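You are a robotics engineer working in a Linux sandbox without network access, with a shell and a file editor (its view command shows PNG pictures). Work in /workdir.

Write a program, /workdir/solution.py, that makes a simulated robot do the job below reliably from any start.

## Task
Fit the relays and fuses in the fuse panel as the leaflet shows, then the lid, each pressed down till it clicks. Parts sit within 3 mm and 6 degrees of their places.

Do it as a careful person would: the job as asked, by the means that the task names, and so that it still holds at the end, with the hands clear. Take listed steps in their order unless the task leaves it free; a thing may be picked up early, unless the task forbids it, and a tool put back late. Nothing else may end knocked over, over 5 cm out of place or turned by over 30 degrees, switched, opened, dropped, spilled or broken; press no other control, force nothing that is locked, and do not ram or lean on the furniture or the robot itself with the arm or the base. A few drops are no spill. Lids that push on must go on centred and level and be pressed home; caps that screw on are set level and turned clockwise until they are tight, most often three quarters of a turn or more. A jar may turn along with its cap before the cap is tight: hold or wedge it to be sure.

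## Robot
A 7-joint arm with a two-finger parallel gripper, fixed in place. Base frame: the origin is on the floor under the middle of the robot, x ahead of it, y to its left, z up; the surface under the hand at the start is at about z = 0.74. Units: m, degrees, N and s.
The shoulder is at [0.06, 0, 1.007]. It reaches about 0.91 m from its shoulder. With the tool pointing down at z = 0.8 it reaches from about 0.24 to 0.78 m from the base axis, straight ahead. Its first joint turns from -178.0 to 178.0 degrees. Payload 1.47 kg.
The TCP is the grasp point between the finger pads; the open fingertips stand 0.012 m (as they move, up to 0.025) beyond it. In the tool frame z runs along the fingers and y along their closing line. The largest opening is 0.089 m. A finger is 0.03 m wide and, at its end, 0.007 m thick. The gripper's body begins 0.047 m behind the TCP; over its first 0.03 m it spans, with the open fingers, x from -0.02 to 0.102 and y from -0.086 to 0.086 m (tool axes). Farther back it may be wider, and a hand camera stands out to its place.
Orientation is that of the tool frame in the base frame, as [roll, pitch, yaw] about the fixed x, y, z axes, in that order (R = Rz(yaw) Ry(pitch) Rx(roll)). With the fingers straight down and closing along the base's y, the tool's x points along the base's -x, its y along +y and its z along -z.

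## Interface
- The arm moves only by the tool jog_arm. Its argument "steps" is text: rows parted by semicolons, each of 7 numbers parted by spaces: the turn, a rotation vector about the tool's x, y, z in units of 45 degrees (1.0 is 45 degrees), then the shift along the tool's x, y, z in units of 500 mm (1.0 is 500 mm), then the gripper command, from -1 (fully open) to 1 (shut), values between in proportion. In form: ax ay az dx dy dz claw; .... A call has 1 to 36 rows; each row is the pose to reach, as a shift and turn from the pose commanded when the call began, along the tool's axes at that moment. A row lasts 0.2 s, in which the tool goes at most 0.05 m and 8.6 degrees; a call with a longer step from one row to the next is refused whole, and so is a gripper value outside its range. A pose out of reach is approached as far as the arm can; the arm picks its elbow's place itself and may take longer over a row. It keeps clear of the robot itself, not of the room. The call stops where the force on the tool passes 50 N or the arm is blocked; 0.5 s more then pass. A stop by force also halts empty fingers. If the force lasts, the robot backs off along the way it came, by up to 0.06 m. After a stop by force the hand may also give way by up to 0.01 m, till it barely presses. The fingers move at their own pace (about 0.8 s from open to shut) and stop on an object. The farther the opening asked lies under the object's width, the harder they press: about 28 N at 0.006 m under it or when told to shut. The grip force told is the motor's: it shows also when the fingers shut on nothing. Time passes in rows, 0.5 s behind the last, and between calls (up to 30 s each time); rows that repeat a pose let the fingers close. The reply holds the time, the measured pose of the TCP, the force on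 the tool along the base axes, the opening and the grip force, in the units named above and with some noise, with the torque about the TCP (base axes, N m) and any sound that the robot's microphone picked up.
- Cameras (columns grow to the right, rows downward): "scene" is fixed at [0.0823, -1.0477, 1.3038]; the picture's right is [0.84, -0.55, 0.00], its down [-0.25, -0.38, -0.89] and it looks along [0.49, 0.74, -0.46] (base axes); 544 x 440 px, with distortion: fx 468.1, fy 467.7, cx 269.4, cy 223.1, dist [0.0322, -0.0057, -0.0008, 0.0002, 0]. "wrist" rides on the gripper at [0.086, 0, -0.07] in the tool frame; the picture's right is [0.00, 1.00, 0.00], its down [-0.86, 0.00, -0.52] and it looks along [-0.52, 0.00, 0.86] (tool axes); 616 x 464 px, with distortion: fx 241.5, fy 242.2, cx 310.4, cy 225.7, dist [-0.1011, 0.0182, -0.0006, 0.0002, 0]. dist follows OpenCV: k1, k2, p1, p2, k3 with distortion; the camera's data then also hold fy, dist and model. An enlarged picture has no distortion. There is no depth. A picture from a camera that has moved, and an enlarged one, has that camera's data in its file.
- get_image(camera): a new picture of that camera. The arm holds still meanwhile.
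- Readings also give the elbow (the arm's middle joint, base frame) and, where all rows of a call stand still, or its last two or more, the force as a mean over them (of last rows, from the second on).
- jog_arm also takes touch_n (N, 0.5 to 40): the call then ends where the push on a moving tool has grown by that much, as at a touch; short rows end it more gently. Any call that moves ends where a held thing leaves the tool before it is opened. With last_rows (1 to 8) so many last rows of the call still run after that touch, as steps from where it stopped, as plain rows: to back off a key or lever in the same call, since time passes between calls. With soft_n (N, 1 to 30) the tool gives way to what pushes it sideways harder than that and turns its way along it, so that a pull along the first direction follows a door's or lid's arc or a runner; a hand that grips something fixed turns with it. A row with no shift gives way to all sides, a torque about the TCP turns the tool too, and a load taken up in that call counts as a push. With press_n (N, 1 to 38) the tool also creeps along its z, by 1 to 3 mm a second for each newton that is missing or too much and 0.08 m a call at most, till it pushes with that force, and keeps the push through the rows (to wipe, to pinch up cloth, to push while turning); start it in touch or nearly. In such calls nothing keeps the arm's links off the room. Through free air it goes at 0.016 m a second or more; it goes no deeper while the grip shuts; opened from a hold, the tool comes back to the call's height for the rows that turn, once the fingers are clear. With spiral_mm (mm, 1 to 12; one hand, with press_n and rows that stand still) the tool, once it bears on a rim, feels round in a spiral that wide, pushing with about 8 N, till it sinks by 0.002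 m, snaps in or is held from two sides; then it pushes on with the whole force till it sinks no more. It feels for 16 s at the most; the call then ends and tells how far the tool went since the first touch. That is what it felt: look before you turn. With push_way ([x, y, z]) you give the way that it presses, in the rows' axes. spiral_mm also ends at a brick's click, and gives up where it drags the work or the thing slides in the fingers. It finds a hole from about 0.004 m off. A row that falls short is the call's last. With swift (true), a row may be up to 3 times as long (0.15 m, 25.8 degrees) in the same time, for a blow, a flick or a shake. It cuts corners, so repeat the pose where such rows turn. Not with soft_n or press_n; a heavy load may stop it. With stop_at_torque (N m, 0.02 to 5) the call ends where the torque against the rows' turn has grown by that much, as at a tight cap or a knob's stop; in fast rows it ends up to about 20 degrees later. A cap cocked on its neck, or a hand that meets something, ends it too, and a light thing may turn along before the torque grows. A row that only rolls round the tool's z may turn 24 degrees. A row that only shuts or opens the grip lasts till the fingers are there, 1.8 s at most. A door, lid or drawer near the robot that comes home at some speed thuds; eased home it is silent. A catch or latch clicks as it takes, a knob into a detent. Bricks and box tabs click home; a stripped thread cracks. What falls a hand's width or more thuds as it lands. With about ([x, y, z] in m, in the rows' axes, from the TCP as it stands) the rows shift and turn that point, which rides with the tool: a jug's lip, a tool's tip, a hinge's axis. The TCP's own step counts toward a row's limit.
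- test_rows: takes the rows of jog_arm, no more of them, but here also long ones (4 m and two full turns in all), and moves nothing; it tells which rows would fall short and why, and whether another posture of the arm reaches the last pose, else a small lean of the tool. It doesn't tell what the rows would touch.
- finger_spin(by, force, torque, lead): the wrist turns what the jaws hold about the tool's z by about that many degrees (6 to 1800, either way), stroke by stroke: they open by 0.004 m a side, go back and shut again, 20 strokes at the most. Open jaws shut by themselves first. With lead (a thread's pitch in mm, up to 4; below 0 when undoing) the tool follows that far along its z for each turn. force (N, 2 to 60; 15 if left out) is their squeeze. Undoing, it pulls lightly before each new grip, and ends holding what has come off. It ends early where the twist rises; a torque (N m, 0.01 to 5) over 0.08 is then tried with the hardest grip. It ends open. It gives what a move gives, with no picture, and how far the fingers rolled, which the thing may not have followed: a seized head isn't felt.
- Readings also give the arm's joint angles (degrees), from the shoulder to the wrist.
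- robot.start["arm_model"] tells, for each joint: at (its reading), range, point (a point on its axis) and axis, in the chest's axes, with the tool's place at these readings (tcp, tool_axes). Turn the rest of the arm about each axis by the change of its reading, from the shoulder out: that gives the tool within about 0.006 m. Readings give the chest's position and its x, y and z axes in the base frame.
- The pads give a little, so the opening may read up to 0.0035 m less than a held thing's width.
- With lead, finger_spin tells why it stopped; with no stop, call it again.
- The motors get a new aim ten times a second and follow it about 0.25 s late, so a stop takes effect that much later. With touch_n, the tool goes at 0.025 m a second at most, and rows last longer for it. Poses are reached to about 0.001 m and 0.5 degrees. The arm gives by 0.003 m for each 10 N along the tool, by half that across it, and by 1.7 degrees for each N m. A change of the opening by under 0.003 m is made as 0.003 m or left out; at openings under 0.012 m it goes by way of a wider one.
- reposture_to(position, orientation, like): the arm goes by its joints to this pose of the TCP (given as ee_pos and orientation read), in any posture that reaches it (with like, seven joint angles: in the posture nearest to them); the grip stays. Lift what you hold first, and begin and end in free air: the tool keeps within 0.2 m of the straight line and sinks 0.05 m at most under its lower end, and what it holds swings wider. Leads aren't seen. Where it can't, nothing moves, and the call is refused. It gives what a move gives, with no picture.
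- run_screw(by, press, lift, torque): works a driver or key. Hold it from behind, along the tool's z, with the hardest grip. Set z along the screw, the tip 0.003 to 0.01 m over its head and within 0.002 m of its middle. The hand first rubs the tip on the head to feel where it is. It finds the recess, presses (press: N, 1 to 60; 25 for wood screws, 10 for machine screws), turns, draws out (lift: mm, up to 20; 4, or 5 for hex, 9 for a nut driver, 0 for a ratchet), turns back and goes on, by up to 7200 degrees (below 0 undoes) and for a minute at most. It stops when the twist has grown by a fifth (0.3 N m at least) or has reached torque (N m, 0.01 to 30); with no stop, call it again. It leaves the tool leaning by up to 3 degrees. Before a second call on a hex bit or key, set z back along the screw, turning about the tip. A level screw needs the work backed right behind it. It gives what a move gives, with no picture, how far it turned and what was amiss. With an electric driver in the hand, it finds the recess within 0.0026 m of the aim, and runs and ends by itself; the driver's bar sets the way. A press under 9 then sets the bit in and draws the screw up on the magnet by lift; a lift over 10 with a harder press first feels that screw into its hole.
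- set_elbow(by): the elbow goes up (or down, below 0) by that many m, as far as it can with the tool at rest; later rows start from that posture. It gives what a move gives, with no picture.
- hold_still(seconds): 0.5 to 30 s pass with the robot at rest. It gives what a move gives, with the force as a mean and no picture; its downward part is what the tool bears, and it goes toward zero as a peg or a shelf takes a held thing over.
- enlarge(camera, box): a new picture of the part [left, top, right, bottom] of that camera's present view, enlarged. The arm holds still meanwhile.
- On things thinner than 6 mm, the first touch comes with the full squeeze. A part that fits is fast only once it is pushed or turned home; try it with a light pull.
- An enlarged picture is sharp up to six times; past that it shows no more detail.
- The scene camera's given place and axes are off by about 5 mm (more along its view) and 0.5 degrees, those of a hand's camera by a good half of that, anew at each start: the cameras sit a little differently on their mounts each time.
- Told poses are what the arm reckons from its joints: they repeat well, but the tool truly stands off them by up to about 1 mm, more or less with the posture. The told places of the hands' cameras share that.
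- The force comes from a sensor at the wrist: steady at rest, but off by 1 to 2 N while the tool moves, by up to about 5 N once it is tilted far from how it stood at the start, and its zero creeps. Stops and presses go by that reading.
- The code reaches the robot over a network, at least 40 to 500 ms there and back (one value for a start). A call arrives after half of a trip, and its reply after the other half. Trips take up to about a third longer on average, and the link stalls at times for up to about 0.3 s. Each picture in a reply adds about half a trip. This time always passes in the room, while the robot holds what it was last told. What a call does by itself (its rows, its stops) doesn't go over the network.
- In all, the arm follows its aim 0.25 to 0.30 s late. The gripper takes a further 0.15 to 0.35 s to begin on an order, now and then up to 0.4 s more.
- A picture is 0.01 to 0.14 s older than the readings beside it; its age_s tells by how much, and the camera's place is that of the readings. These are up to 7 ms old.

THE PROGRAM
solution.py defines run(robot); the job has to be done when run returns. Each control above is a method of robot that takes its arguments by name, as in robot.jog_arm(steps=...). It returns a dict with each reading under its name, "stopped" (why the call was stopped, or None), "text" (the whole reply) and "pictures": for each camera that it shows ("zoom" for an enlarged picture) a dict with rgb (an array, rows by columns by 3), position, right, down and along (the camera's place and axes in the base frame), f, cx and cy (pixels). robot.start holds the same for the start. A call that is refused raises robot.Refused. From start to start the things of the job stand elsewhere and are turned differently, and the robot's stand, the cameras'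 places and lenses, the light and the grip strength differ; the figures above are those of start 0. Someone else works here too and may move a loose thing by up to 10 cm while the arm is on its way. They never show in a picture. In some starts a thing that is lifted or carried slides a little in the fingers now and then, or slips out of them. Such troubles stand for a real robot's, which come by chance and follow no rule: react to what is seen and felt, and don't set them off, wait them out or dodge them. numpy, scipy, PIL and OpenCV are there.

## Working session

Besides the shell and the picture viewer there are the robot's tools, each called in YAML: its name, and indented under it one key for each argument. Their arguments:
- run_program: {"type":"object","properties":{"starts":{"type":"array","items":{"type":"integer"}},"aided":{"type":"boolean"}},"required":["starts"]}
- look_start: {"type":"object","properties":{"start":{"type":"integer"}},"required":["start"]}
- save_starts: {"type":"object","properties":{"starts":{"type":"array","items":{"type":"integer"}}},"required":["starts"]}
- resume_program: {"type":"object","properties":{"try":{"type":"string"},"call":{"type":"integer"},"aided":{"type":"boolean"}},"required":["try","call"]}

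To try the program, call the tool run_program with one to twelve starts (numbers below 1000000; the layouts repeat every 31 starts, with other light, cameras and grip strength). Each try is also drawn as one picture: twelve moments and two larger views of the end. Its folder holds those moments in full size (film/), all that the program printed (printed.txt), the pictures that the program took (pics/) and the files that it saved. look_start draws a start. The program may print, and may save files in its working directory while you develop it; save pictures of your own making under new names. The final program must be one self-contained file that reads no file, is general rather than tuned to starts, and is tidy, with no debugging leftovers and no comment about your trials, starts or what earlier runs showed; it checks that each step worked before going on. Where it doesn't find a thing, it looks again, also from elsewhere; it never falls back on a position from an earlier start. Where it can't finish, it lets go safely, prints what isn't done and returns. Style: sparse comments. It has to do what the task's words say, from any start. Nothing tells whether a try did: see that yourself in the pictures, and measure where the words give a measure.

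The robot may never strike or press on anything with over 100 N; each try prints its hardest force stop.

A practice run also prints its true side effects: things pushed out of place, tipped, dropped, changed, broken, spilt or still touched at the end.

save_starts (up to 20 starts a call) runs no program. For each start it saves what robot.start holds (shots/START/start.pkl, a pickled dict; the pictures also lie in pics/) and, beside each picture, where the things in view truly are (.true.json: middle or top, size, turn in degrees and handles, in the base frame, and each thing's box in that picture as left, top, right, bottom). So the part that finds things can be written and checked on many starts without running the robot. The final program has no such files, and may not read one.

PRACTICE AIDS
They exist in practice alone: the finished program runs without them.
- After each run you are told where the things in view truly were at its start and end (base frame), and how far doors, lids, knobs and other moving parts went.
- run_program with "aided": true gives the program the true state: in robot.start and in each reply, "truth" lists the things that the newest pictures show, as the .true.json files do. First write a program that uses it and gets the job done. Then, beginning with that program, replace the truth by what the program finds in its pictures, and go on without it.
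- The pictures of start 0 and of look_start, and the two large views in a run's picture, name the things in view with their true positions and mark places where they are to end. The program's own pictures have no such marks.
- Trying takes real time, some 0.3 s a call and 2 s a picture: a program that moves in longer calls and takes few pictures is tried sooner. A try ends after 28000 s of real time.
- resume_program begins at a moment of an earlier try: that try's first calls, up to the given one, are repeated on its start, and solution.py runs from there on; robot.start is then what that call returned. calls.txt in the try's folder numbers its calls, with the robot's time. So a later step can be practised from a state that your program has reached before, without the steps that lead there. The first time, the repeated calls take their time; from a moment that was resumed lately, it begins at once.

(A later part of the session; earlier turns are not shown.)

```bash
cd /workdir && cat src/i_plans.py src/j_hands.py
```

```text
# ---------------------------------------------------------------- planning

TILT = -23.0
RELEASE = 8 * MM


class Grip:
    """Where the tool goes to take a thing, how wide that is there, and how far the fingers open."""

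    def __init__(self, tool, span, opening, widest=None):
        self.tool, self.span, self.opening, self.widest = tool, span, opening, widest or span

    @property
    def depth(self):
        """The height of the fingertips' lowest edge once they have closed."""
        return lowest(boxes(self.tool, hand_ranges(self.span)[:2])).min()


def edge_pose(edge, yaw, lean, span):
    """The tool pose at which the fingertips' lowest edge stands at a point."""
    return tool_down(edge, yaw, lean) @ shift(15 * MM if lean > 0 else -15 * MM, 0, -fingertip(span))


def centred_pose(spot, yaw, lean, span):
    """The tool pose at which the pads close on what lies on a spot."""
    back = 15 * MM * (1 - abs(lean) / 45) * abs(1 - abs(lean) / 45) * (1 if lean > 0 else -1)
    return edge_pose(spot - back * turn(EZ, yaw)[:3, 0], yaw, lean, span)


def tilted_grips(part):
    """Slanting grips on a lying part that let the hand stand it up, as (cost, grip)."""
    axis, span = part.place[:3, 2], 2 * part.half[0]
    edge = np.r_[(part.place[:3, 3] + axis * (25 if part.fuse else 21) * MM)[:2], part.level]
    tool = edge_pose(edge, heading(axis), TILT, span)
    return [(0.2 * (14 - extra) + 0.3 * abs(aside), Grip(tool @ shift(y=aside * MM), span, span + extra * MM))
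            for extra, aside in ((14, 0), (10, 0), (7, 0), (11, 2), (11, -2), (14, 4), (14, -4))]


def top_grips(part):
    """Grips from above on a standing part, closing along its slots, as (cost, grip)."""
    span = 27 * MM if part.kind == "flasher" else 2 * part.half[0]
    spot = part.place[:3, 3] + (8 * MM + fingertip(span)) * EZ
    yaws = [heading(part.place[:3, 1]) + half for half in (0, 180)]
    return [(0.02 * abs(wrap(yaw - heading(spot) + 45)) + 0.3 * (12 - extra),
             Grip(tool_down(spot, yaw), span, span + extra * MM)) for yaw in yaws for extra in (12, 7)]


def any_grips(part):
    """All grips by which a part may be carried, as (cost, grip)."""
    corners = apply(part.place, part.corners)
    found = []
    for axis, span in enumerate((*2 * part.half, part.height + part.blade)):
        if abs(part.place[2, axis]) > 0.6:
            continue
        for side, skew in itertools.product((90, -90), (0, 12, -12, 24, -24, 36, -36)):
            yaw = heading(part.place[:3, axis]) + side + skew
            ahead, across = turn(EZ, yaw)[:3, :2].T
            extent = corners @ across
            middle = part.middle + across * ((extent.max() + extent.min()) / 2 - part.middle @ across)
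            for lean, along, (extra, aside), up in itertools.product(
                    (0, 15, 30, 45, 57, -20, -40), (0, 5, -5, 10, -10), ((14, 0), (7, 0), (12, 3), (12, -3)),
                    (0, 3) if part.fuse else (0, 7, 13)):
                if part.fuse and (axis == 2 and (lean or up or along) or abs(lean) > 20 and abs(along) > 5):
                    continue
                spot = np.r_[(middle + MM * (along * ahead + aside * across))[:2], part.level + up * MM]
                cost = 0.25 * abs(skew) + 0.04 * abs(lean) + 0.3 * (abs(along) + abs(aside)) + 0.2 * (14 - extra)
                cost += up * (1.0 if part.fuse else 0.15) + 2 * (axis == 2) + 0.005 * abs(wrap(yaw - heading(spot)))
                widest = np.ptp(extent)
                found.append((cost, Grip(centred_pose(spot, yaw, lean, span), span, widest + extra * MM, widest)))
    return found


def lid_grips(place):
    found = []
    for lean, quarter in itertools.product(range(0, 61, 6), range(4)):
        span = (60 if quarter % 2 == 0 else 14) * MM
        yaw = heading(place[:3, 0]) + 90 * quarter
        tool = centred_pose(apply(place, (0, 0, 60 * MM)), yaw, lean, span)
        found.append((0.1 * lean + 2 * (span > 0.03), Grip(tool, span, span + 20 * MM)))
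    return found


class Planner:
    """Chooses grips and places that the arm reaches without touching anything else."""

    def __init__(self, arm, room):
        self.arm, self.room = arm, room

    def reaches(self, tool, obstacles, load=None, spare=7):
        top = self.arm.posture(lifted(tool, load), obstacles, spare)
        low = None if top is None else self.arm.kinematics.solve(tool, top)
        return (low is not None and self.arm.kinematics.room(low) > spare
                and self.arm.arm_clearance(low, obstacles) > 5 * MM)

    def choose(self, grips, thing, least=1.0 * MM, then=lambda grip: True):
        """The cheapest grip that has room, is in reach and leads on; or None."""
        obstacles = self.room.boxes(thing, thing.kind)
        queue = [(cost, k, False) for k, (cost, _) in enumerate(grips)]
        heapq.heapify(queue)
        verdicts = {}
        while queue:
            cost, k, measured = heapq.heappop(queue)
            grip = grips[k][1]
            key = grip.tool[:3, :3].round(3).tobytes()
            if not verdicts.get(key, True):
                continue
            if not measured:
                free = min(clearance(grip.tool, width, obstacles) for width in (grip.opening, grip.span))
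                if free >= least:
                    heapq.heappush(queue, (cost + 2 * max(5 - free / MM, 0), k, True))
            elif self.reaches(grip.tool, obstacles) and then(grip):
                return grip
            else:
                verdicts[key] = False
        return None

    def free_spots(self, part):
        """Places before the panel with room round them, the best first."""
        obstacles = self.room.boxes(part)
        ticks = itertools.product(np.arange(-0.28, -0.1, 0.025), np.arange(-0.5, 0.51, 0.025), [-DECK_HEIGHT])
        spots = apply(self.room.things["panel"], list(ticks))
        probes = np.c_[spots, np.tile(np.r_[MM, MM, 0.03, np.eye(3).ravel()], (len(spots), 1))]
        free = separation(probes, obstacles, 0.1)
        radius = np.linalg.norm(spots[:, :2], axis=1)
        cost = -np.minimum(free, 0.085) + 0.3 * np.abs(radius - 0.5) + 0.03 * np.linalg.norm(spots - part.place[:3, 3], axis=1)
        chosen = []
        for k in np.argsort(cost):
            if free[k] > 0.035 and all(np.linalg.norm(spots[k] - other) > 0.045 for other in chosen):
                chosen.append(spots[k])
        return chosen[:12]

    def place_for(self, part, held, width, places, grips, support=None):
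        """The first of these poses at which a held part can be let go and taken again by one of `grips`."""
        obstacles = self.room.boxes(part, support)
        others = self.room.small_boxes(part)
        for free, spare in ((8 * MM, 15), (3 * MM, 7)):
            for place in places:
                tool = place @ inverse(held)
                if (min(clearance(tool, width + RELEASE, obstacles), separation(boxes(place, part.ranges), others).min()) > free
                        and self.reaches(tool, obstacles, (held, part.ranges), spare)
                        and self.choose(grips(Part(part.kind, place)), part, free)):
                    return place
        return None

    def stand(self, part, held, width):
        """Where to stand a held part: a fuse in a slot of its rack, a relay on its blades."""
        if part.fuse:
            rack = self.room.things["fuse rack"]
            places = [rack @ RACK_SLOTS[k] @ half for k in (2, 1, 3, 6, 7, 0, 4, 5, 8) for half in (np.eye(4), HALF_TURN)]
            places.sort(key=lambda place: (place @ inverse(held))[1, 2] < 0)
            return self.place_for(part, held, width, places, top_grips, "fuse rack")
        pointing = heading(held[2, :3])
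        places = [shift(*spot[:2], TABLE + part.blade) @ turn(EZ, heading(spot) + swing - pointing)
                  for spot in self.free_spots(part) for swing in (75, -75, 100, -100, 50, -50)]
        return self.place_for(part, held, width, places, top_grips)

    def berth(self, part, held, width):
        """Where to lay a held part so that it can be stood up afterwards."""
        rolls = []
        for roll in range(0, 360, 180 if part.fuse else 90):
            tool = part.laid((0, 0), 0, roll) @ inverse(held)
            if abs(tool[2, 1]) < 0.4 and tool[2, 2] < -0.45 and tool[2, 0] > -0.75:
                rolls.append((tool[2, 2], roll))
        if not rolls:
            return None
        places = [part.laid(spot, heading(spot) + swing, min(rolls)[1])
                  for spot in self.free_spots(part) for swing in (45, -45, 80, -80, 0, 110, -110)]
        return self.place_for(part, held, width, places, tilted_grips)

    def socket(self, socket, thing, held, width):
        """The way round in which a held thing goes into a socket of the panel, or None."""
        obstacles = self.room.boxes(thing.kind)
        options = []
        for place in (self.room.things["panel"] @ socket @ half for half in (np.eye(4), HALF_TURN)):
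            tool = place @ shift(z=thing.seat) @ inverse(held)
            if clearance(tool, width + RELEASE, obstacles) > 0 and self.reaches(tool, obstacles, (held, thing.ranges)):
                before = apply(tool, (0.03, 0, 0))[:2]
                hidden = any(np.linalg.norm(part.place[:2, 3] - before) < 0.015 for part in self.room.seated)
                options.append((self.arm.strain(lifted(tool, (held, thing.ranges))) + 3 * hidden, place))
        return min(options, key=lambda option: option[0])[1] if options else None

    def anywhere(self, thing, held, width):
        """A free place for a thing however it is held, or None."""
        obstacles = self.room.boxes()
        poise = self.arm.tool @ held if thing.kind == "lid" else tool_down((0, 0, 0), 0) @ held
        for spot, swing in itertools.product(self.free_spots(thing), range(0, 360, 45)):
            place = shift(*spot[:2]) @ turn(EZ, swing) @ shift(*-poise[:3, 3]) @ poise
            body = np.r_[boxes(place @ inverse(held), hand_ranges(width)), boxes(place, thing.ranges)]
            place = shift(z=TABLE - lowest(body).min()) @ place
            tool, load = place @ inverse(held), (held, thing.ranges)
            if clearance(tool, width + RELEASE, obstacles, load) > 8 * MM and self.reaches(tool, obstacles, load):
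                return place
        return None

    def grip_for(self, part):
        """The grip for a thing's next move and what to do by it: seat, stand or lay; or None."""
        def has(target):
            return lambda grip: target(part, inverse(grip.tool) @ part.place, grip.widest) is not None

        if part.kind == "lid":
            grip = self.choose(lid_grips(part.place), part, then=has(lambda *load: self.socket(np.eye(4), *load)))
            return grip and (grip, "seat")
        if part.upright:
            grip = self.choose(top_grips(part), part)
            if grip:
                return grip, "seat"
        if part.lying:
            grip = self.choose(tilted_grips(part), part, 2 * MM, has(self.stand))
            if grip:
                return grip, "stand"
        grip = self.choose(any_grips(part), part, then=has(self.berth))
        return grip and (grip, "lay")


# ---------------------------------------------------------------- handling

PINCH = 8 * MM
HOVER = 3 * MM
NUDGES = np.array([(0, 0), (0, 0), (0, 0.9), (0, -0.9), (1.4, 0), (-1.4, 0), (0, 1.8), (0, -1.8),
                   (1.4, 0.9), (-1.4, -0.9), (1.4, -0.9), (-1.4, 0.9)]) * MM


def clamped(thing, held):
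    """A thing's pose in the tool frame once the pads have squared and centred it."""
    axis = held[:3, np.abs(held[1, :3]).argmax()]
    pivot = apply(held, thing.pivot)
    square = np.cross(axis * np.sign(axis[1]), EY)
    square = unit(square) * np.arcsin(np.linalg.norm(square))
    return shift(y=-pivot[1]) @ about(pivot, pose(matrix=rotation(square))) @ held


class Hands:
    """The steps that take a thing, turn it, set it in and press it home."""

    def __init__(self, arm, room, eyes, planner):
        self.arm, self.room, self.eyes, self.planner = arm, room, eyes, planner
        self.thing = self.held = None

    def hold(self, thing, held):
        self.thing, self.held = thing, held
        self.arm.load = thing and (held, thing.ranges)

    def check_hold(self):
        if not self.arm.gripping:
            raise Failed(f"the {self.thing.name} has slipped out")

    def take(self, thing, grip):
        """Looks once more from just above the thing, grips it and lifts it a little."""
        arm = self.arm
        arm.opening = grip.opening
        arm.travel(arm.lifted(shift(z=40 * MM) @ grip.tool))
        before = thing.place
        self.eyes.recheck(thing)
        tool = thing.place @ inverse(before) @ grip.tool
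        if grip.depth > thing.floor + MM:
            arm.descend(tool)
            arm.settle(tool)
        else:
            arm.descend(shift(z=4 * MM) @ tool)
            arm.settle(shift(z=4 * MM) @ tool)
            growth = (fingertip(grip.span) - fingertip(grip.opening)) * -tool[2, 2]
            arm.feel((0, 0, -8 * MM - growth))
            trace("floor", (arm.tool[2, 3] - tool[2, 3] + growth) * 1e3)  # DEV
            arm.rise(growth + 0.5 * MM)
        arm.grip(grip.span - PINCH)
        trace("took", thing.name, arm.width * 1e3, arm.squeeze, show(inverse(tool) @ arm.tool))  # DEV
        if not (arm.gripping and grip.span - 3.5 * MM < arm.width < grip.widest + 2 * MM):
            self.let_go(grip.opening)
            raise Failed(f"the {thing.name} was not gripped")
        held = inverse(arm.tool) @ thing.place
        self.hold(thing, clamped(thing, held) if arm.width < grip.span + 2 * MM else held)
        self.room.remove(thing)
        arm.rise(18 * MM, 4 * MM)
        self.check_hold()

    def let_go(self, opening):
        self.arm.grip(min(opening, OPEN))
        self.hold(None, None)
        self.arm.move(self.arm.lifted(shift(z=20 * MM) @ self.arm.tool), 0.015, rest=0)

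    def release(self):
        thing = self.thing
        thing.place = self.arm.tool @ self.held
        self.let_go(self.arm.width + RELEASE)
        self.room.add(thing)

    def sight(self):
        """The line of sight to the held thing, in the tool frame."""
        return unit(self.held[:3, 3] - (CAMERA @ self.arm.mount)[:3, 3])

    def inspect(self):
        """A picture of the held thing, from which its pose in the fingers is found anew.

        A part's distance from the camera hardly shows, so that is left as it is.
        """
        arm, thing = self.arm, self.thing
        self.check_hold()
        view = self.eyes.zoom(apply(arm.tool @ self.held, (0, 0, 5 * MM)), thing.radius)
        tool = view.told @ inverse(CAMERA)
        across = np.cross(EY, self.sight())
        frame = pose(apply(self.held, thing.pivot), np.array([unit(across), EY, np.cross(unit(across), EY)]).T)
        depth, spin = (0.002, 0.2) if thing.kind == "lid" else (1e-6, 2 if thing.kind == "flasher" else 0.2)

        def guess(angle):
            held = about(frame[:3, 3], turn(EY, angle)) @ self.held
            score, place = sweep(view, thing.shape, tool @ held, (tool[:3, :3] @ frame[:3, 0], 0.15 * tool[:3, 1]), 7, 0.7)
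            return score, inverse(tool) @ place

        def refine(held, tilt):
            def moved(x):
                return frame @ twist(x) @ inverse(frame) @ held @ turn(EZ, x[6])

            fit = Fit(lambda x: [(view, thing.shape, tool @ moved(x))], (0.001, 0.0003, depth, 0.005, tilt, 0.005, spin),
                      reaches=(1.2, 0.8, 0.6, 0.4, 0.4))
            return fit, moved(fit.x)

        fits = [refine(held, 10 * depth) for held in (self.held, guess(0)[1])]
        for _, held in sorted(map(guess, range(-24, 25, 3)), key=lambda found: -found[0])[:3]:
            fit, held = refine(held, 0.04)
            if gap(held, self.held)[1] > 3.5:
                fits.append((fit, held))
        fit, held = max(fits, key=lambda found: found[0].evidence + 3 * (found is fits[0]))
        trace("inspect", [(round(f.support, 2), round(f.evidence)) for f, _ in fits], show(inverse(self.held) @ held))  # DEV
        keep("inhand", view, (thing.kind, tool @ held), prior=tool @ self.held)  # DEV
        if fit.support > 0.5:
            self.hold(thing, held)
        view.screens += [(tool @ self.held, solid) for solid in thing.shape]
        return view

    def carry(self, find_place):
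        """Carries the held thing over the first place that the arm gets to; gives that place."""
        for _ in range(4):
            place = find_place(self.thing, self.held, self.arm.width)
            if place is None:
                break
            try:
                self.arm.travel(self.arm.lifted(place @ inverse(self.held)))
                return place
            except Failed:
                self.check_hold()
        raise Failed(f"there is no place for the {self.thing.name}")

    def aim(self, place, offset, fixture=None):
        """Brings the held thing to an offset from a place, looking at both; gives the place as it is seen."""
        arm = self.arm
        for _ in range(4):
            view = self.inspect()
            seen = self.eyes.drift(view, fixture) @ place if fixture else place
            goal = seen @ shift(*offset) @ inverse(self.held)
            distance, angle = gap(arm.tool, goal)
            trace("aim", show(inverse(seen) @ arm.tool @ self.held))  # DEV
            if clearance(goal, arm.width, self.room.boxes()) <= 0:
                raise Failed(f"the {self.thing.name} sits askew in the fingers")
            if distance > 6 * MM:
                arm.descend(goal)
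            else:
                arm.settle(goal)
            if distance < 3 * MM and angle < 2:
                break
        return seen

    def height_over(self, place):
        return (inverse(place) @ self.arm.tool @ self.held)[2, 3]

    def enter(self, place, fixture, rest, deep, push, nudges=NUDGES):
        """Lowers the held thing, which would `rest` at that height on top, till it is `deep` or clicks.

        It is pressed with no more than `push`; gives the place as it was seen.
        """
        arm, thing = self.arm, self.thing
        for nudge in nudges:
            seen = self.aim(place, (*nudge, rest + HOVER), fixture)
            arm.pause()
            arm.clicked, zero = False, arm.force
            arm.feel((0, 0, thing.seat - rest - HOVER - 2 * MM))
            self.check_hold()
            touch = self.height_over(seen)
            floor = arm.tool[2, 3] - touch + (thing.seat - 2 * MM if fixture == "panel" else deep)
            trace("touch", nudge * 1e3, show(inverse(seen) @ arm.tool @ self.held))  # DEV
            arm.press(9, zero, floor)
            if touch - self.height_over(seen) > 0.6 * MM or touch < rest - 4 * MM:
                arm.press(push, zero, floor)
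            height = self.height_over(seen)
            trace("pushed", arm.clicked, show(inverse(seen) @ arm.tool @ self.held), arm.force - zero)  # DEV
            if arm.clicked or height < deep or fixture == "panel" and touch - height > 2.5 * MM:
                arm.ease()
                return seen
            if fixture and touch - height < 0.6 * MM:
                sight = self.sight()
                self.hold(thing, shift(*sight * (rest - 0.3 * MM - height) / (arm.tool[2, :3] @ sight)) @ self.held)
            arm.ease(HOVER + max(rest - self.height_over(seen), 0))
        raise Misfit(f"the {thing.name} does not go in")

    def press_on(self, place, height):
        """Presses with the shut fingers on the top of a thing that stands at a place; gives the top's height."""
        arm = self.arm
        tools = [tool_down(apply(place, (0, 0, height + fingertip(0) + 12 * MM)), heading(place[:3, 1]) + half)
                 for half in (0, 180)]
        tools.sort(key=lambda tool: gap(tool, arm.tool)[1])
        arm.opening = 0
        arm.travel(next((tool for tool in tools if self.planner.reaches(tool, self.room.boxes())), tools[0]))
        arm.pause()
        zero = arm.force
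        if arm.feel((0, 0, -16 * MM)):
            arm.press(41, zero)
        top = arm.tool[2, 3] - fingertip(0) - place[2, 3]
        trace("pressed on", (top - height) * 1e3, arm.force - zero)  # DEV
        arm.ease(10 * MM)
        arm.move(arm.lifted(arm.tool), 0.015, rest=0)
        return top

    def lay(self):
        """Lays the held part where it can be stood up."""
        arm, part = self.arm, self.thing
        place = self.carry(self.planner.berth)
        arm.descend(shift(z=14 * MM) @ place @ inverse(self.held))
        arm.feel((0, 0, -20 * MM))
        self.check_hold()
        self.release()
        self.eyes.review(part)

    def stand(self):
        """Stands the held part up: a fuse in a slot of its rack, a relay on its blades."""
        arm, part = self.arm, self.thing
        place = self.carry(self.planner.stand)
        if part.fuse:
            place = self.enter(place, "fuse rack", part.blade, 7 * MM, 9)
        else:
            self.aim(place, (0, 0, HOVER))
            arm.feel((0, 0, -HOVER - 4 * MM))
            trace("stood", show(inverse(place) @ arm.tool @ self.held))  # DEV
            self.check_hold()
            place = shift(*(arm.tool @ self.held - place)[:2, 3]) @ place
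        self.release()
        part.place = place

    def seat(self, socket):
        """Sets the held thing into its socket and presses it till it clicks."""
        arm, thing = self.arm, self.thing
        place = self.carry(lambda *load: self.planner.socket(socket, *load))
        if thing.kind == "lid":
            place = self.enter(place, None, 0, -12 * MM, 9, 2 * NUDGES)
        else:
            place = self.enter(place, "panel", thing.blade, 4.5 * MM, 27)
        place = place @ shift(z=thing.seat)
        height = self.height_over(place)
        self.release()
        if not arm.clicked or abs(height) > 2 * MM:
            height = self.press_on(place, thing.height) - thing.height
        trace("seat", thing.name, arm.clicked, height * 1e3)  # DEV
        if not arm.clicked or abs(height) > 2 * MM:
            raise Failed(f"the {thing.name} did not click")
        thing.place = place

    def put_down(self):
        """Sets whatever is held down on a free spot."""
        arm, thing = self.arm, self.thing
        for _ in range(6):
            if not arm.gripping:
                break
            try:
                place = self.carry(self.planner.anywhere)
                arm.descend(shift(z=20 * MM) @ place @ inverse(self.held))
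                arm.feel((0, 0, -40 * MM))
                return self.release()
            except Failed:
                continue
        if arm.gripping:
            arm.feel((0, 0, TABLE - arm.tool[2, 3]), step=5 * MM)
        self.release()
```

```bash
cd /workdir && cat src/z_job.py build.py ed.py trace.py lg.sh dev.py t10.py t8.py; ls runs | tail -20
```

```text
# --------------------------------------------------------------------- job

ACTIONS = ("seat", "stand", "lay")


class Job:
    def __init__(self, robot):
        self.room = Room()
        self.arm = Arm(robot, self.room)
        self.eyes = Eyes(self.arm, self.room)
        self.planner = Planner(self.arm, self.room)
        self.hands = Hands(self.arm, self.room, self.eyes, self.planner)
        self.todo = STEPS + [("lid", 0)]
        self.thing = None

    def plan(self, kind):
        """The next move toward seating a thing of this kind: the thing, the grip and the action."""
        if kind == "lid":
            lid = Lid(self.room.things["lid"])
            things = [lid]
        else:
            things = [part for part in self.room.parts if part.kind == kind]
        if not things:
            raise Failed(f"no {name_of(kind)} is to be seen")
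        plans = [(thing, *plan) for thing in things for plan in [self.planner.grip_for(thing)] if plan]
        if not plans:
            raise Failed(f"the {name_of(kind)} cannot be gripped")
        return min(plans, key=lambda plan: ACTIONS.index(plan[2]))

    def advance(self, kind, index):
        """Makes one move; tells whether the thing is seated by it."""
        self.thing = None
        self.thing, grip, action = self.plan(kind)
        trace("PLAN", kind, action, show(self.thing.place), "grip", show(grip.tool), grip.span, grip.opening)  # DEV
        self.hands.take(self.thing, grip)
        if action == "seat":
            self.hands.seat(self.thing.sockets[index])
            self.room.remove(self.thing)
            self.room.seated.append(self.thing)
        elif action == "stand":
            self.hands.stand()
        else:
            self.hands.lay()
        return action == "seat"

    def recover(self, trouble, thorough):
        """Frees the hand and finds out where things are now."""
        arm, thing = self.arm, self.thing
        arm.ease()
        if self.hands.thing:
            self.hands.put_down()
            if isinstance(trouble, Misfit) and thing.upright and thing.sockets is RELAY_SOCKETS:
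                thing.place = thing.place @ turn(EZ, 90)
        if thing is None or not self.eyes.review(thing) or thorough:
            self.eyes.search()

    def fit(self, kind, index):
        self.arm.unreached.clear()
        troubles = []
        for _ in range(16):
            try:
                if self.advance(kind, index):
                    return
            except Failed as trouble:
                trace("TROUBLE", trouble)  # DEV
                print("trouble:", kind, trouble)  # DEV
                troubles.append(trouble)
                if len(troubles) == 8:
                    break
                self.recover(trouble, len(troubles) % 2 == 0)
        raise troubles[-1] if troubles else Failed(f"the {name_of(kind)} does not come upright")

    def work(self):
        self.eyes.survey()
        while self.todo:
            self.fit(*self.todo[0])
            self.todo.pop(0)

    def withdraw(self):
        if self.hands.thing:
            self.hands.put_down()
        self.arm.move(shift(z=0.08) @ self.arm.lifted(self.arm.tool))


def run(robot):
    robot = counted(robot)  # DEV
    job = Job(robot)
    try:
        job.work()
    except (Failed, robot.Refused) as trouble:
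        print(f"Stopped: {trouble}. Not fitted: {', '.join(name_of(kind) for kind, _ in job.todo)}.")
    job.withdraw()
    trace("END", job.todo)  # DEV
import glob,sys
src=''.join(open(f).read() for f in sorted(glob.glob('src/[a-z]_*.py')))
if sys.argv[1]=='final': out=''.join(l for l in src.splitlines(True) if not l.rstrip().endswith('# DEV'))
else: out=open('trace.py').read()+src+('' if sys.argv[1]=='dev' else '\n'+open(sys.argv[1]).read())
open('solution.py','w').write(out); compile(out,'solution.py','exec')
def sub(f,a,b):
    f='src/'+f if not f.startswith(('src','.')) else f
    s=open(f).read(); assert s.count(a)==1,(f,a,s.count(a)); open(f,'w').write(s.replace(a,b))
def between(f,a,b,new):
    f='src/'+f; s=open(f).read(); i=s.index(a); j=s.index(b,i) if b else len(s); open(f,'w').write(s[:i]+new+s[j:])
import os; os.environ["OPENBLAS_NUM_THREADS"]="1"
import pickle,time as _time
import numpy as np
np.set_printoptions(precision=2,suppress=True,linewidth=220)
_LOG=None; _N=[0,0]; KEEP=True
def trace(*a):
    global _LOG
    if _LOG is None: _LOG=open('log.txt','w')
    print(f'[{_N[0]}]',*[f'{x:.3g}' if isinstance(x,float) else x for x in a],file=_LOG,flush=True)
def trace_reply(a,r):
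    extra=[x[:110] for x in a.text.split('\n') if x.split(':')[0] not in ('time','ee_pos','orientation','ft_force','moment','width','grip_force','joint angles','elbow','chest position','chest axes',"joints allow a turn about the tool's z of",'mean force')]
    extra=[x.replace('the force on the tool changed by as much as was asked; the commanded pose is now the present one','TOUCH') for x in extra if x]
    if _N[0]: trace('   ',np.round(a.tool[:3,3]*1e3,1),'F',a.force.round(1),'w',a.width,*extra)
def counted(robot):
    class R:
        def __getattr__(s,n):
            f=getattr(robot,n)
            if n in('start','Refused'): return f
            def g(**k):
                _N[0]+=1; r=f(**k); s.last=r
                if 'truth' in r: s.truth=r['truth']
                return r
            return g
    return R()
def show(D): return np.r_[D[:3,3]*1e3,np.degrees(rotvec(D[:3,:3]))]
def keep(name,view,*items,**data):
    if not KEEP: return
    name=f'k{_N[0]:04d}_{name}'
    d=dict(view.__dict__); d['rgb']=view.rgb.astype(np.uint8); d['cache']={}; d['screens']=[(T,(np.c_[s.middle-s.half,s.middle+s.half]*1e3).tolist()) for T,s in view.screens]
    d['rgb']=cv2.imencode('.png',d['rgb'])[1]
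    pickle.dump((d,items,data),open(name+'.pkl','wb'))
#!/bin/bash
# lg.sh RUN [from to]: log without reply lines, or reply lines in a call range
f=$(ls -d runs/$1* | head -1)/log.txt
if [ -z "$2" ]; then grep -v '^\[[0-9]*\]     \[' $f | sed 's/np.float64//g' | cut -c1-170
else awk -F'[][]' -v a=$2 -v b=$3 '$2>=a && $2<=b' $f | sed 's/np.float64//g; s/the force on the tool changed by.*/TOUCH/' | cut -c1-150; fi
import os; os.environ["OPENBLAS_NUM_THREADS"]="1"
import pickle,cv2,numpy as np,glob

def P(run,n): return pickle.load(open(f'{glob.glob(f"runs/{run}*")[0]}/{n}.pkl','rb'))
def L(run,n): return cv2.cvtColor(list(P(run,n)['pictures'].values())[0]['rgb'],cv2.COLOR_RGB2BGR)
import glob as _g
for _f in sorted(_g.glob('/workdir/src/[a-y]_*.py')): exec(compile(open(_f).read(),_f,'exec'))
def V(run,n,mount=None): return View(list(P(run,n)['pictures'].values())[0],np.eye(4) if mount is None else mount)
def draw(view,items,sc=1,img=None):
    im=cv2.cvtColor(view.rgb.astype(np.uint8),cv2.COLOR_RGB2BGR) if img is None else img
    if sc!=1: im=cv2.resize(im,None,fx=sc,fy=sc,interpolation=cv2.INTER_CUBIC)
    for shape,T in items:
        o=Outline(view,shape,T)
        for p in o.pixels: cv2.circle(im,tuple(np.round(((p+.5)*sc-.5)*16).astype(int)),14,(255,0,255),-1,cv2.LINE_AA,4)
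    return im
def rect(view,T,xr,yr,z,res=0.2):
    xs=np.arange(xr[1],xr[0],-res); ys=np.arange(yr[1],yr[0],-res)
    G=np.stack(np.broadcast_arrays(xs[:,None],ys[None,:],z),-1)*MM
    return view.colours(view.project(apply(T,G)))
def tri(obs):
    A=[];b=[]
    for v,px in obs:
        c=v.camera[:3,3]; d=unit(v.on_plane([px],0.5)[0]-c); M=np.eye(3)-np.outer(d,d); A.append(M); b.append(M@c)
    return np.linalg.lstsq(np.vstack(A),np.concatenate(b),rcond=None)[0]
def load(f):
    d,Ts=pickle.load(open(f,'rb')); v=View.__new__(View); v.__dict__.update(d); v.cache={}; return v,Ts
np.set_printoptions(precision=2,suppress=True,linewidth=200)
def show(D): return np.r_[D[:3,3]*1e3,np.degrees(rotvec(D[:3,:3]))]
def bgr(v,gamma=1): return cv2.cvtColor(np.clip((v.rgb/255.)**gamma*255,0,255).astype(np.uint8),cv2.COLOR_RGB2BGR)
def wire(v,im,T,ranges,col=(0,255,0)):
    c=np.array(list(itertools.product(*ranges)))*MM; p=v.project(apply(T,c))
    for i in range(8):
        for j in range(i):
            if bin(i^j).count('1')==1: cv2.line(im,tuple(np.round(p[i]).astype(int)),tuple(np.round(p[j]).astype(int)),col,1,cv2.LINE_AA)
M0=twist(np.r_[np.array([2.65,2.72,-1.75])*MM,np.radians([-.2,-.03,-.55])])
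def crop(v,im,P,half,sc):
    c=((v.project(np.array(P))+.5)*sc).astype(int); h=half
    im=cv2.copyMakeBorder(im,h,h,h,h,cv2.BORDER_CONSTANT); return im[c[1]:c[1]+2*h,c[0]:c[0]+2*h]
def hits(v,S,T,im,sc):
    o=Outline(v,S,T); off,st=o.find_edges(v,.4)
    for p,d,s,k,n in zip(o.pixels,off,st,o.scale,o.across):
        ok=abs(d)/k<.25+.6/k
        col=(0,255,0) if ok and s>3 else (255,128,0) if s>3 else (0,0,255)
        cv2.circle(im,tuple(np.round(((p+.5)*sc-.5)*16).astype(int)),22,col,-1,cv2.LINE_AA,4)
    return im
def big(v,sc,g=.7): return cv2.resize(bgr(v,g),None,fx=sc,fy=sc,interpolation=cv2.INTER_CUBIC)
def trace(*a): pass
def keep(*a,**k): pass
def trace_reply(*a): pass
def K(run,pat):
    out=[]
    for f in sorted(glob.glob(f'runs/{run}{"" if "start" in run else "*"}/k*{pat}*.pkl')):
        d,items,data=pickle.load(open(f,'rb')); v=View.__new__(View); v.__dict__.update(d)
        v.rgb=cv2.imdecode(d['rgb'],1).astype(np.float32); v.screens=[(T,Block(*r,step=50)) for T,r in d['screens']]; v.name=f; out.append((v,items,data))
    return out
def shape_of(n): return LID if n=='lid' else SHAPES[n] if n in SHAPES else globals()[n]
def over(v,items,sc=1,g=.7):
    im=big(v,sc,g)
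    for n,T in items: hits(v,shape_of(n),T,im,sc)
    cv2.putText(im,v.name.split('/')[-1][1:-4],(3,14),0,.5,(255,255,255),1); return im
def sheet(ims,cols,out='v/a.png',w=None):
    h=max(i.shape[0] for i in ims); W=max(i.shape[1] for i in ims)
    ims=[cv2.copyMakeBorder(i,0,h-i.shape[0],0,W-i.shape[1],cv2.BORDER_CONSTANT) for i in ims]
    ims+= [0*ims[0]]*(-len(ims)%cols)
    im=np.vstack([np.hstack(ims[k:k+cols]) for k in range(0,len(ims),cols)])
    if w: im=cv2.resize(im,None,fx=w/im.shape[1],fy=w/im.shape[1],interpolation=cv2.INTER_AREA)
    cv2.imwrite(out,im)
from dev import *
import sys
class A: pass
run=sys.argv[1]; last=None
log=open(glob.glob(f'runs/{run}*')[0]+'/log.txt').read().split('\n')
took=[(int(l[1:l.index(']')]),float(l.split()[4 if 'lid' not in l else 3])) for l in log if ' took ' in l]
ims=[]
for v,it,d in K(run,'inhand'):
    n=int(v.name.split('/k')[1][:4]); t,w=[x for x in took if x[0]<n][-1]
    if n>int(sys.argv[2]): break
    tool=v.told@inverse(CAMERA)
    arm=A(); arm.tool=tool; arm.mount=v.mount; arm.gripping=True; eyes=A(); eyes.zoom=lambda *a:v
    v.screens=[(tool,Block(*r,step=50)) for r in hand_ranges(w*MM-1.6*MM)[:6]]+v.screens[6:]
    if t!=last: h=Hands(arm,None,eyes,None); h.hold(Part(it[0][0],None),inverse(tool)@d['prior']); h0=h.held; last=t; print()
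    h.arm,h.eyes=arm,eyes
    out=[]; import dev; dev.trace=lambda *a: out.append(a); sc=list(v.screens); h.inspect(); v.screens=sc
    print(n,it[0][0],[float(a) for a,b in out[0][1]][:2],show(inverse(h0)@h.held))
    ims.append(over(v,[(it[0][0],tool@h.held)],2)[300:750,380:850])
sheet(ims[:36:2],6,w=1800)
from dev import *
from tr import truth
import time,sys
from multiprocessing import Pool
class Rb: pass
Pn=pickle.load(open('panels.pkl','rb')); R=pickle.load(open('rooms14.pkl','rb'))
def room_of(s,flip=0):
    room=Room(); T=truth(s)
    x,y=Pn[s][:2,3]; y={9:0,15:.05,18:.05,26:-.05}.get(s,round(y/.05)*.05); x=.655 if x>.635 else .605
    P=R[s][1]['panel'] if s in R else shift(x,y,.775)
    room.things={'panel':P,'fuse rack':P@shift(-.0192,.2706,-.019),'relay rack':P@shift(-.0743,-.3198,-.019),'leaflet':R[s][1]['leaflet'] if s in R else P@shift(.215,0,-.035)@turn(EY,-63)}
    for t in T:
        k=t['name'].split()[0]; c=np.array(t['centre'])
        if k=='panel': room.things['lid']=shift(c[0],c[1],TABLE)@turn(EZ,t['yaw']+90); continue
        p=Part(k,None)
        if abs(t['tilt']-90)<30:
            yaw=t['yaw']+180*flip; d=.00625 if p.fuse else .0055
            p.place=p.laid(c+d*turn(EZ,yaw)[:3,0],yaw)
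        else:
            p.place=shift(c[0],c[1],t['foot_top_z'][0]+p.blade)@turn(EZ,t['yaw']+(90 if p.fuse else 0))
        room.parts.append(p)
    return room
def arm_of(s,room):
    rb=Rb(); rb.start=pickle.load(open(f'shots/{s}/start.pkl','rb')); return Arm(rb,room)
def job(a):
    s,flip=a; room=room_of(s,flip); arm=arm_of(s,room); pl=Planner(arm,room); out=[]
    for p in room.parts:
        t=time.time(); g=pl.grip_for(p); dt=time.time()-t
        out.append((p.kind,p.middle,g and g[1],dt,g and g[0]))
    t=time.time(); g=pl.grip_for(Lid(room.things['lid'])); out.append(('lid',room.things['lid'][:3,3],g and 'lid',time.time()-t,g))
    return s,flip,out
if __name__=='__main__':
    S=[int(a) for a in sys.argv[1:]] or range(31)
    with Pool(os.cpu_count()) as P_:
        for s,flip,out in P_.imap(job,[(s,f) for s in S for f in (0,1)]):
            print(s,flip,''.join((o[2] or '!')[0].upper() if o[2]!='stand' else '.' for o in out),'t%.1f max%.1f'%(sum(o[3] for o in out),max(o[3] for o in out)),[(o[0],(o[1][:2]*1e3).round().tolist()) for o in out if not o[2]])
005_start0
006_start0
007_start0
008_start0
009_start0
010_start0
011_start0
012_start0
013_start0
014_start2
014_start21
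014_start23
014_start24
014_start7
014_start8
015_start0
015_start21
015_start23
016_start0
017_start0
```

```bash
cd /workdir && ./lg.sh 017_start0 | grep -E "PLAN|touch|pushed|seat|TROUBLE|stood|pressed" | sed 's/grip.*//' | cut -c1-140 | head -150; nproc; head -c 900 shots/0/pics/*wrist.true.json
```

```text
[68] PLAN black stand [ 413.55 -561.44  754.15   85.37  -34.3   -33.81] 
[86] stood [-0.83 -0.55 -0.78  0.14  0.52 -0.07]
[88] PLAN black seat [ 377.57  326.53  751.     -0.     -0.   -154.18] 
[103] touch [0. 0.] [-0.56  0.83  9.24  0.1  -0.17 -0.03]
[106] pushed False [-0.76  0.83  9.34  0.1   0.53  0.07] [-2.14 -0.03 10.69]
[114] touch [0. 0.] [-0.5  -0.36 11.61 -0.08 -0.22  0.06]
[117] pushed False [-0.81 -0.42 11.6  -0.18 -0.02  0.09] [-2.27  0.43  9.84]
[125] touch [0.  0.9] [-0.62  1.04  9.81 -0.32  0.24 -0.04]
[139] pushed True [-1.29  0.15 -0.58 -0.12  1.44  0.01] [-1.67  1.77 28.47]
[142] seat black relay True -0.586
[142] PLAN black stand [ 437.6  -185.45  753.98    4.77  124.56  124.78] 
[158] stood [ 0.32 -0.7   0.19 -0.26  0.13 -0.4 ]
[160] PLAN black seat [ 376.47  326.17  751.     -0.     -0.   -154.18] 
[176] touch [0. 0.] [-0.3   0.83  9.45  0.39 -0.07 -0.18]
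[179] pushed False [-0.64  0.95  9.45  0.08 -0.17 -0.27] [-1.7  -0.57  9.2 ]
[187] touch [0. 0.] [-0.16  0.02 12.03 -0.18  0.09 -0.32]
[191] pushed False [-0.42  0.12 12.04 -0.18  0.38 -0.29] [-2.54  0.9  13.67]
[199] touch [0.  0.9] [ 0.13  0.79  9.33  0.12 -0.25 -0.36]
[202] pushed False [-0.19  0.91  9.33  0.32 -0.05 -0.37] [-1.43 -0.02  9.06]
[210] touch [ 0.  -0.9] [ 0.44 -0.82 11.92 -0.02  0.05 -0.03]
[214] pushed False [ 0.23 -0.72 11.92 -0.02  0.25  0.03] [-2.7   1.32 13.64]
[221] touch [1.4 0. ] [ 1.27 -0.04  9.08  0.21 -0.38  0.04]
[224] pushed False [ 0.75  0.08  9.08  0.41 -0.18 -0.06] [-2.09  0.27  9.57]
[232] touch [-1.4  0. ] [-1.64  0.08 11.49  0.33 -0.1   0.08]
[235] pushed False [-1.9   0.18 11.49  0.33 -0.01  0.1 ] [-3.03  0.98 11.17]
[242] touch [0.  1.8] [ 0.02  1.48  9.66 -0.24  0.07  0.11]
[246] pushed False [-0.29  1.49  9.66 -0.04  0.27  0.11] [-3.    0.96 13.47]
[253] touch [ 0.  -1.8] [-0.38 -1.27 11.83  0.3  -0.13 -0.01]
[257] pushed False [-0.64 -1.18 11.81  0.1  -0.03  0.01] [-2.43  0.36 13.78]
[265] touch [1.4 0.9] [ 1.9   0.42  9.81 -0.19 -0.33  0.42]
[277] pushed False [ 0.07 -0.2   2.91 -0.19  0.77  0.41] [-1.77  1.97 27.69]
[292] pressed on -1.29 [-0.88  0.66 17.19]
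[294] seat black relay True -1.29
[294] PLAN flasher lay [ 564.   -609.57  753.97   88.48  -19.82  -19.78] 
[314] PLAN flasher stand [373.79 314.14 753.9    5.05 125.06 124.06] 
[331] stood [-0.9  -0.29 -0.49 -0.14  0.34 -0.3 ]
[333] PLAN flasher seat [ 377.74  326.33  751.     -0.     -0.   -154.18] 
[351] touch [0. 0.] [-0.22 -0.8   8.29 -0.21 -0.03 -0.09]
[363] pushed True [-0.87 -1.26 -1.91  0.2   1.27 -0.02] [ 0.76  0.85 20.13]
[370] pressed on -1.3 [-0.04  0.14  0.52]
[372] seat flasher relay True -1.3
[372] PLAN purple stand [ 369.54 -409.51  753.69   51.21  -91.85  -91.72] 
[390] stood [-0.88 -0.02  0.6   0.14  0.01  0.35]
[392] PLAN purple seat [ 321.04 -374.62  751.      0.      0.    115.62] 
[408] touch [0. 0.] [ 0.   -0.15  7.81  0.2   0.05  0.  ]
[420] pushed False [-0.25 -0.05  2.92  0.2   0.85  0.01] [-1.48  0.28 28.65]
[435] pressed on -1.29 [-0.81  0.13 17.89]
[437] seat purple relay True -1.29
[437] PLAN white stand [ 422.37 -314.32  754.09    9.21 -123.1  -123.14] 
[454] stood [-0.82 -0.5   0.56 -0.34 -0.06  0.37]
[456] PLAN white seat [ 397.23 -299.86  751.      0.      0.    127.92] 
[472] touch [0. 0.] [-0.82  0.17  8.62  0.03  0.1  -0.22]
[482] pushed True [-1.31 -0.03  0.43  0.03  1.   -0.12] [-0.51  0.36 17.52]
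[485] seat white relay True 0.322
[485] PLAN yellow stand [424.   -82.96 744.7   47.64 -95.54 -95.54] 
[502] touch [0. 0.] [-0.25  0.1  12.89 -0.13 -0.15  0.02]
[505] pushed False [-0.49 -0.07 12.89 -0.83 -0.07  0.24] [-1.43 -1.11 12.59]
[511] touch [0. 0.] [ 0.36 -0.58 12.31 -0.13 -0.18  0.11]
[514] pushed False [-0.13 -0.96 12.3  -0.83 -0.07  0.23] [-1.51 -1.16 12.32]
[519] touch [0.  0.9] [-0.8   1.64  0.16  0.17  0.21  0.16]
[519] pushed False [-0.8   1.64  0.16  0.17  0.21  0.16] [ 0.14 -0.16  0.42]
[521] PLAN yellow seat [550.24 204.66 757.33   0.     0.   179.49] 
[537] touch [0. 0.] [-0.19  0.    9.56 -0.05  0.15 -0.04]
[546] pushed True [-0.62  0.32 -0.14  0.15  0.35 -0.04] [ 0.58 -0.02 14.34]
[549] seat yellow fuse True -0.244
[549] PLAN yellow stand [ 496.96 -206.43  744.91   10.99  121.98  121.92] 
[559] TROUBLE the yellow fuse was not 
[583] PLAN yellow stand [ 472.2  -123.06  744.83   12.18  121.34  121.2 ] 
[599] touch [0. 0.] [ 0.13  0.   11.82  0.12 -0.39  0.09]
[601] pushed False [ 0.21 -0.08 11.53 -0.38 -0.19  0.23] [-1.99 -1.33  9.44]
[606] touch [0. 0.] [ 0.12  0.29 12.22 -0.08  0.28  0.04]
[609] pushed False [-0.19  0.49  6.02 -0.08  0.32  0.04] [0.12 0.   0.11]
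[612] PLAN yellow seat [549.95 204.54 757.09   0.     0.   179.46] 
[627] touch [0. 0.] [-0.51  0.04  7.77  0.39  0.24  0.32]
[635] pushed True [-0.9  -0.33  0.07  0.29  0.74  0.33] [ 0.08  0.95 12.54]
[638] seat yellow fuse True 0.0734
[638] PLAN yellow lay [471.95  99.31 744.53  76.4  -56.85 -56.83] 
[657] PLAN yellow stand [374.18 312.33 745.11   5.07 124.91 124.73] 
[673] touch [0. 0.] [-0.23 -0.25 11.18 -0.15  0.16 -0.03]
[676] pushed False [-0.09 -0.15  4.88 -0.15  0.16  0.07] [ 0.04  0.03 -0.13]
[679] PLAN yellow seat [550.13 204.56 757.14   0.     0.   179.47] 
[694] touch [0. 0.] [-1.01 -0.07  8.92 -0.25  0.14 -0.25]
[702] pushed True [-1.36 -0.15  0.92 -0.04  0.74 -0.26] [ 0.02  0.58 13.94]
[705] seat yellow fuse True 0.917
[705] PLAN green stand [ 391.46  206.1   744.67   15.19 -119.67 -119.43] 
[723] touch [0. 0.] [-0.14  0.24  1.75 -0.24  0.09 -0.14]
[723] pushed False [-0.14  0.24  1.75 -0.24  0.09 -0.14] [-0.12 -0.39  0.71]
[725] PLAN green seat [550.42 204.86 757.35   0.     0.   179.48] 
[742] touch [0. 0.] [-0.8  -0.15  7.24 -0.02  0.34  0.18]
[749] pushed True [-1.6  -0.09  0.14  0.08  0.84  0.08] [ 0.32 -0.76  9.45]
[752] seat green fuse True 0.141
[752] PLAN green stand [696.52  77.13 744.96  24.59 113.94 113.79] 
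[771] touch [0. 0.] [-0.3   0.57  2.63 -0.1   0.07  0.35]
[771] pushed False [-0.3   0.57  2.63 -0.1   0.07  0.35] [-0.11 -0.25  0.78]
[773] PLAN green seat [550.41 204.77 757.4    0.     0.   179.46] 
[789] touch [0. 0.] [-0.51 -0.31 10.44  0.07  0.15 -0.03]
[800] pushed True [-0.65 -0.13 -0.55  0.36  0.55 -0.04] [ 1.02 -0.11 17.96]
[803] seat green fuse True -0.457
[803] PLAN orange lay [732.07 -42.89 744.74  63.33 -77.85 -77.81] 
[823] PLAN orange stand [ 381.98 -300.82  744.95   65.67   74.81   74.74] 
[841] touch [0. 0.] [ 0.21  0.04  2.39  0.03  0.02 -0.18]
[841] pushed False [ 0.21  0.04  2.39  0.03  0.02 -0.18] [ 0.12 -0.62  0.91]
[843] PLAN orange seat [550.02 204.94 757.48   0.     0.   179.49] 
[859] TROUBLE something is in the way
[889] PLAN orange stand [438.29 250.58 744.86  69.47  69.15  69.03] 
[906] touch [0. 0.] [0.12 0.12 1.92 0.16 0.2  0.02]
[906] pushed False [0.12 0.12 1.92 0.16 0.2  0.02] [-0.08 -0.33  0.8 ]
[908] PLAN orange seat [550.2  204.57 757.29   0.     0.   179.5 ] 
[925] touch [0. 0.] [ 0.61 -0.12  9.19 -0.14 -0.41 -0.22]
[933] pushed True [ 1.13  0.01  1.19 -0.44 -0.81 -0.12] [ 0.66 -0.11 12.57]
[936] seat orange fuse True 1.09
[936] PLAN orange lay [734.75  10.79 744.88  32.34 108.56 108.37] 
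[954] PLAN orange stand [422.9  240.47 745.08  15.36 119.72 118.92] 
[970] touch [0. 0.] [-0.05 -0.4  10.82 -0.15 -0.15  0.05]
[973] pushed False [-0.22 -0.79 10.94 -0.66  0.26  0.23] [-0.23 -0.52 14.  ]
[978] touch [0. 0.] [ 0.47 -0.07 12.3  -0.05 -0.31  0.01]
[981] pushed False [ 0.34 -0.21 12.3  -0.75 -0.23  0.23] [-1.   -1.44 12.47]
[992] touch [0.  0.9] [-0.66  1.21  2.96  0.04 -0.05  0.01]
[992] pushed False [-0.66  1.21  2.96  0.04 -0.05  0.01] [-0.19 -0.08  0.72]
[994] PLAN orange seat [550.06 204.76 757.11   0.     0.   179.46] 
[1010] touch [0. 0.] [-1.15  0.11  9.87  0.17  0.09  0.  ]
[1020] pushed True [-1.5  -0.15 -0.03  0.07  0.69  0.1 ] [ 0.27  1.19 16.19]
[1023] seat orange fuse True -0.0301
[1023] PLAN red lay [731.39 308.51 744.73  88.51  19.59  19.54] 
[1045] PLAN red stand [396.82 288.4  744.8   15.15 120.11 119.36] 
[1061] touch [0. 0.] [-0.01  0.3   2.67 -0.44 -0.13 -0.23]
[1061] pushed False [-0.01  0.3   2.67 -0.44 -0.13 -0.23] [ 0.29 -0.1   0.44]
[1063] PLAN red seat [550.14 204.79 757.42   0.     0.   179.48] 
[1079] touch [0. 0.] [-0.95  0.02  7.49  0.1   0.23  0.23]
[1087] pushed True [-0.97  0.24  0.09  0.29  0.93  0.13] [ 0.12 -0.33 11.99]
[1090] seat red fuse True -0.0101
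[1090] PLAN blue lay [ 713.13 -110.29  744.83    9.78 -122.57 -122.44] 
[1107] PLAN blue stand [ 390.59 -301.63  744.85   65.63   74.84   74.78] 
[1123] touch [0. 0.] [ 0.45 -0.03  2.05  0.12 -0.19  0.45]
[1123] pushed False [ 0.45 -0.03  2.05  0.12 -0.19  0.45] [ 0.   -0.17  0.57]
[1125] PLAN blue seat [550.13 204.57 757.09   0.     0.   179.49] 
[1140] touch [0. 0.] [-0.07  0.79 11.53  0.06  0.13 -0.26]
[1152] pushed True [-1.25 -0.07 -1.06 -0.04  1.13 -0.16] [ 0.42  1.37 20.54]
[1155] seat blue fuse True -0.966
[1155] PLAN lid seat [ 704.25 -525.75  738.88    0.      0.    155.69] 
[1171] touch [0. 0.] [ -0.82   0.67 -15.44   0.38   0.38   0.12]
[1171] pushed False [ -0.82   0.67 -15.44   0.38   0.38   0.12] [ 0.8  -0.42  0.55]
[1186] pressed on -0.617 [-3.2  -0.09 25.46]
[1188] seat lid True -0.617
2
{"time_s": 0.0, "things": [{"name": "blue sixty amp fuse", "centre": [0.715, -0.103, 0.744], "size": [0.009, 0.029, 0.034], "yaw": -80.0, "tilt": 90, "foot_top_z": [0.74, 0.749], "box": [305, 265, 323, 279]}, {"name": "yellow twenty amp fuse", "centre": [0.501, -0.2, 0.744], "size": [0.009, 0.029, 0.034], "yaw": -100.0, "tilt": 90, "foot_top_z": [0.74, 0.749], "box": [247, 166, 269, 186]}, {"name": "orange forty amp fuse", "centre": [0.739, 0.018, 0.744], "size": [0.009, 0.029, 0.034], "yaw": -123.0, "tilt": 90, "foot_top_z": [0.74, 0.749], "box": [359, 275, 379, 290]}, {"name": "green thirty amp fuse", "centre": [0.7, 0.084, 0.744], "size": [0.009, 0.029, 0.034], "yaw": -114.0, "tilt": 90, "foot_top_z": [0.74, 0.749], "box": [393, 261, 407, 275]}, {"name": "yellow twenty amp fuse", "centre": [0.469, 0.1, 0.744], "size": [0.009, 0.029, 0.034], "yaw": 17.0, "tilt": 90, "foot_top_z": [0.74
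```

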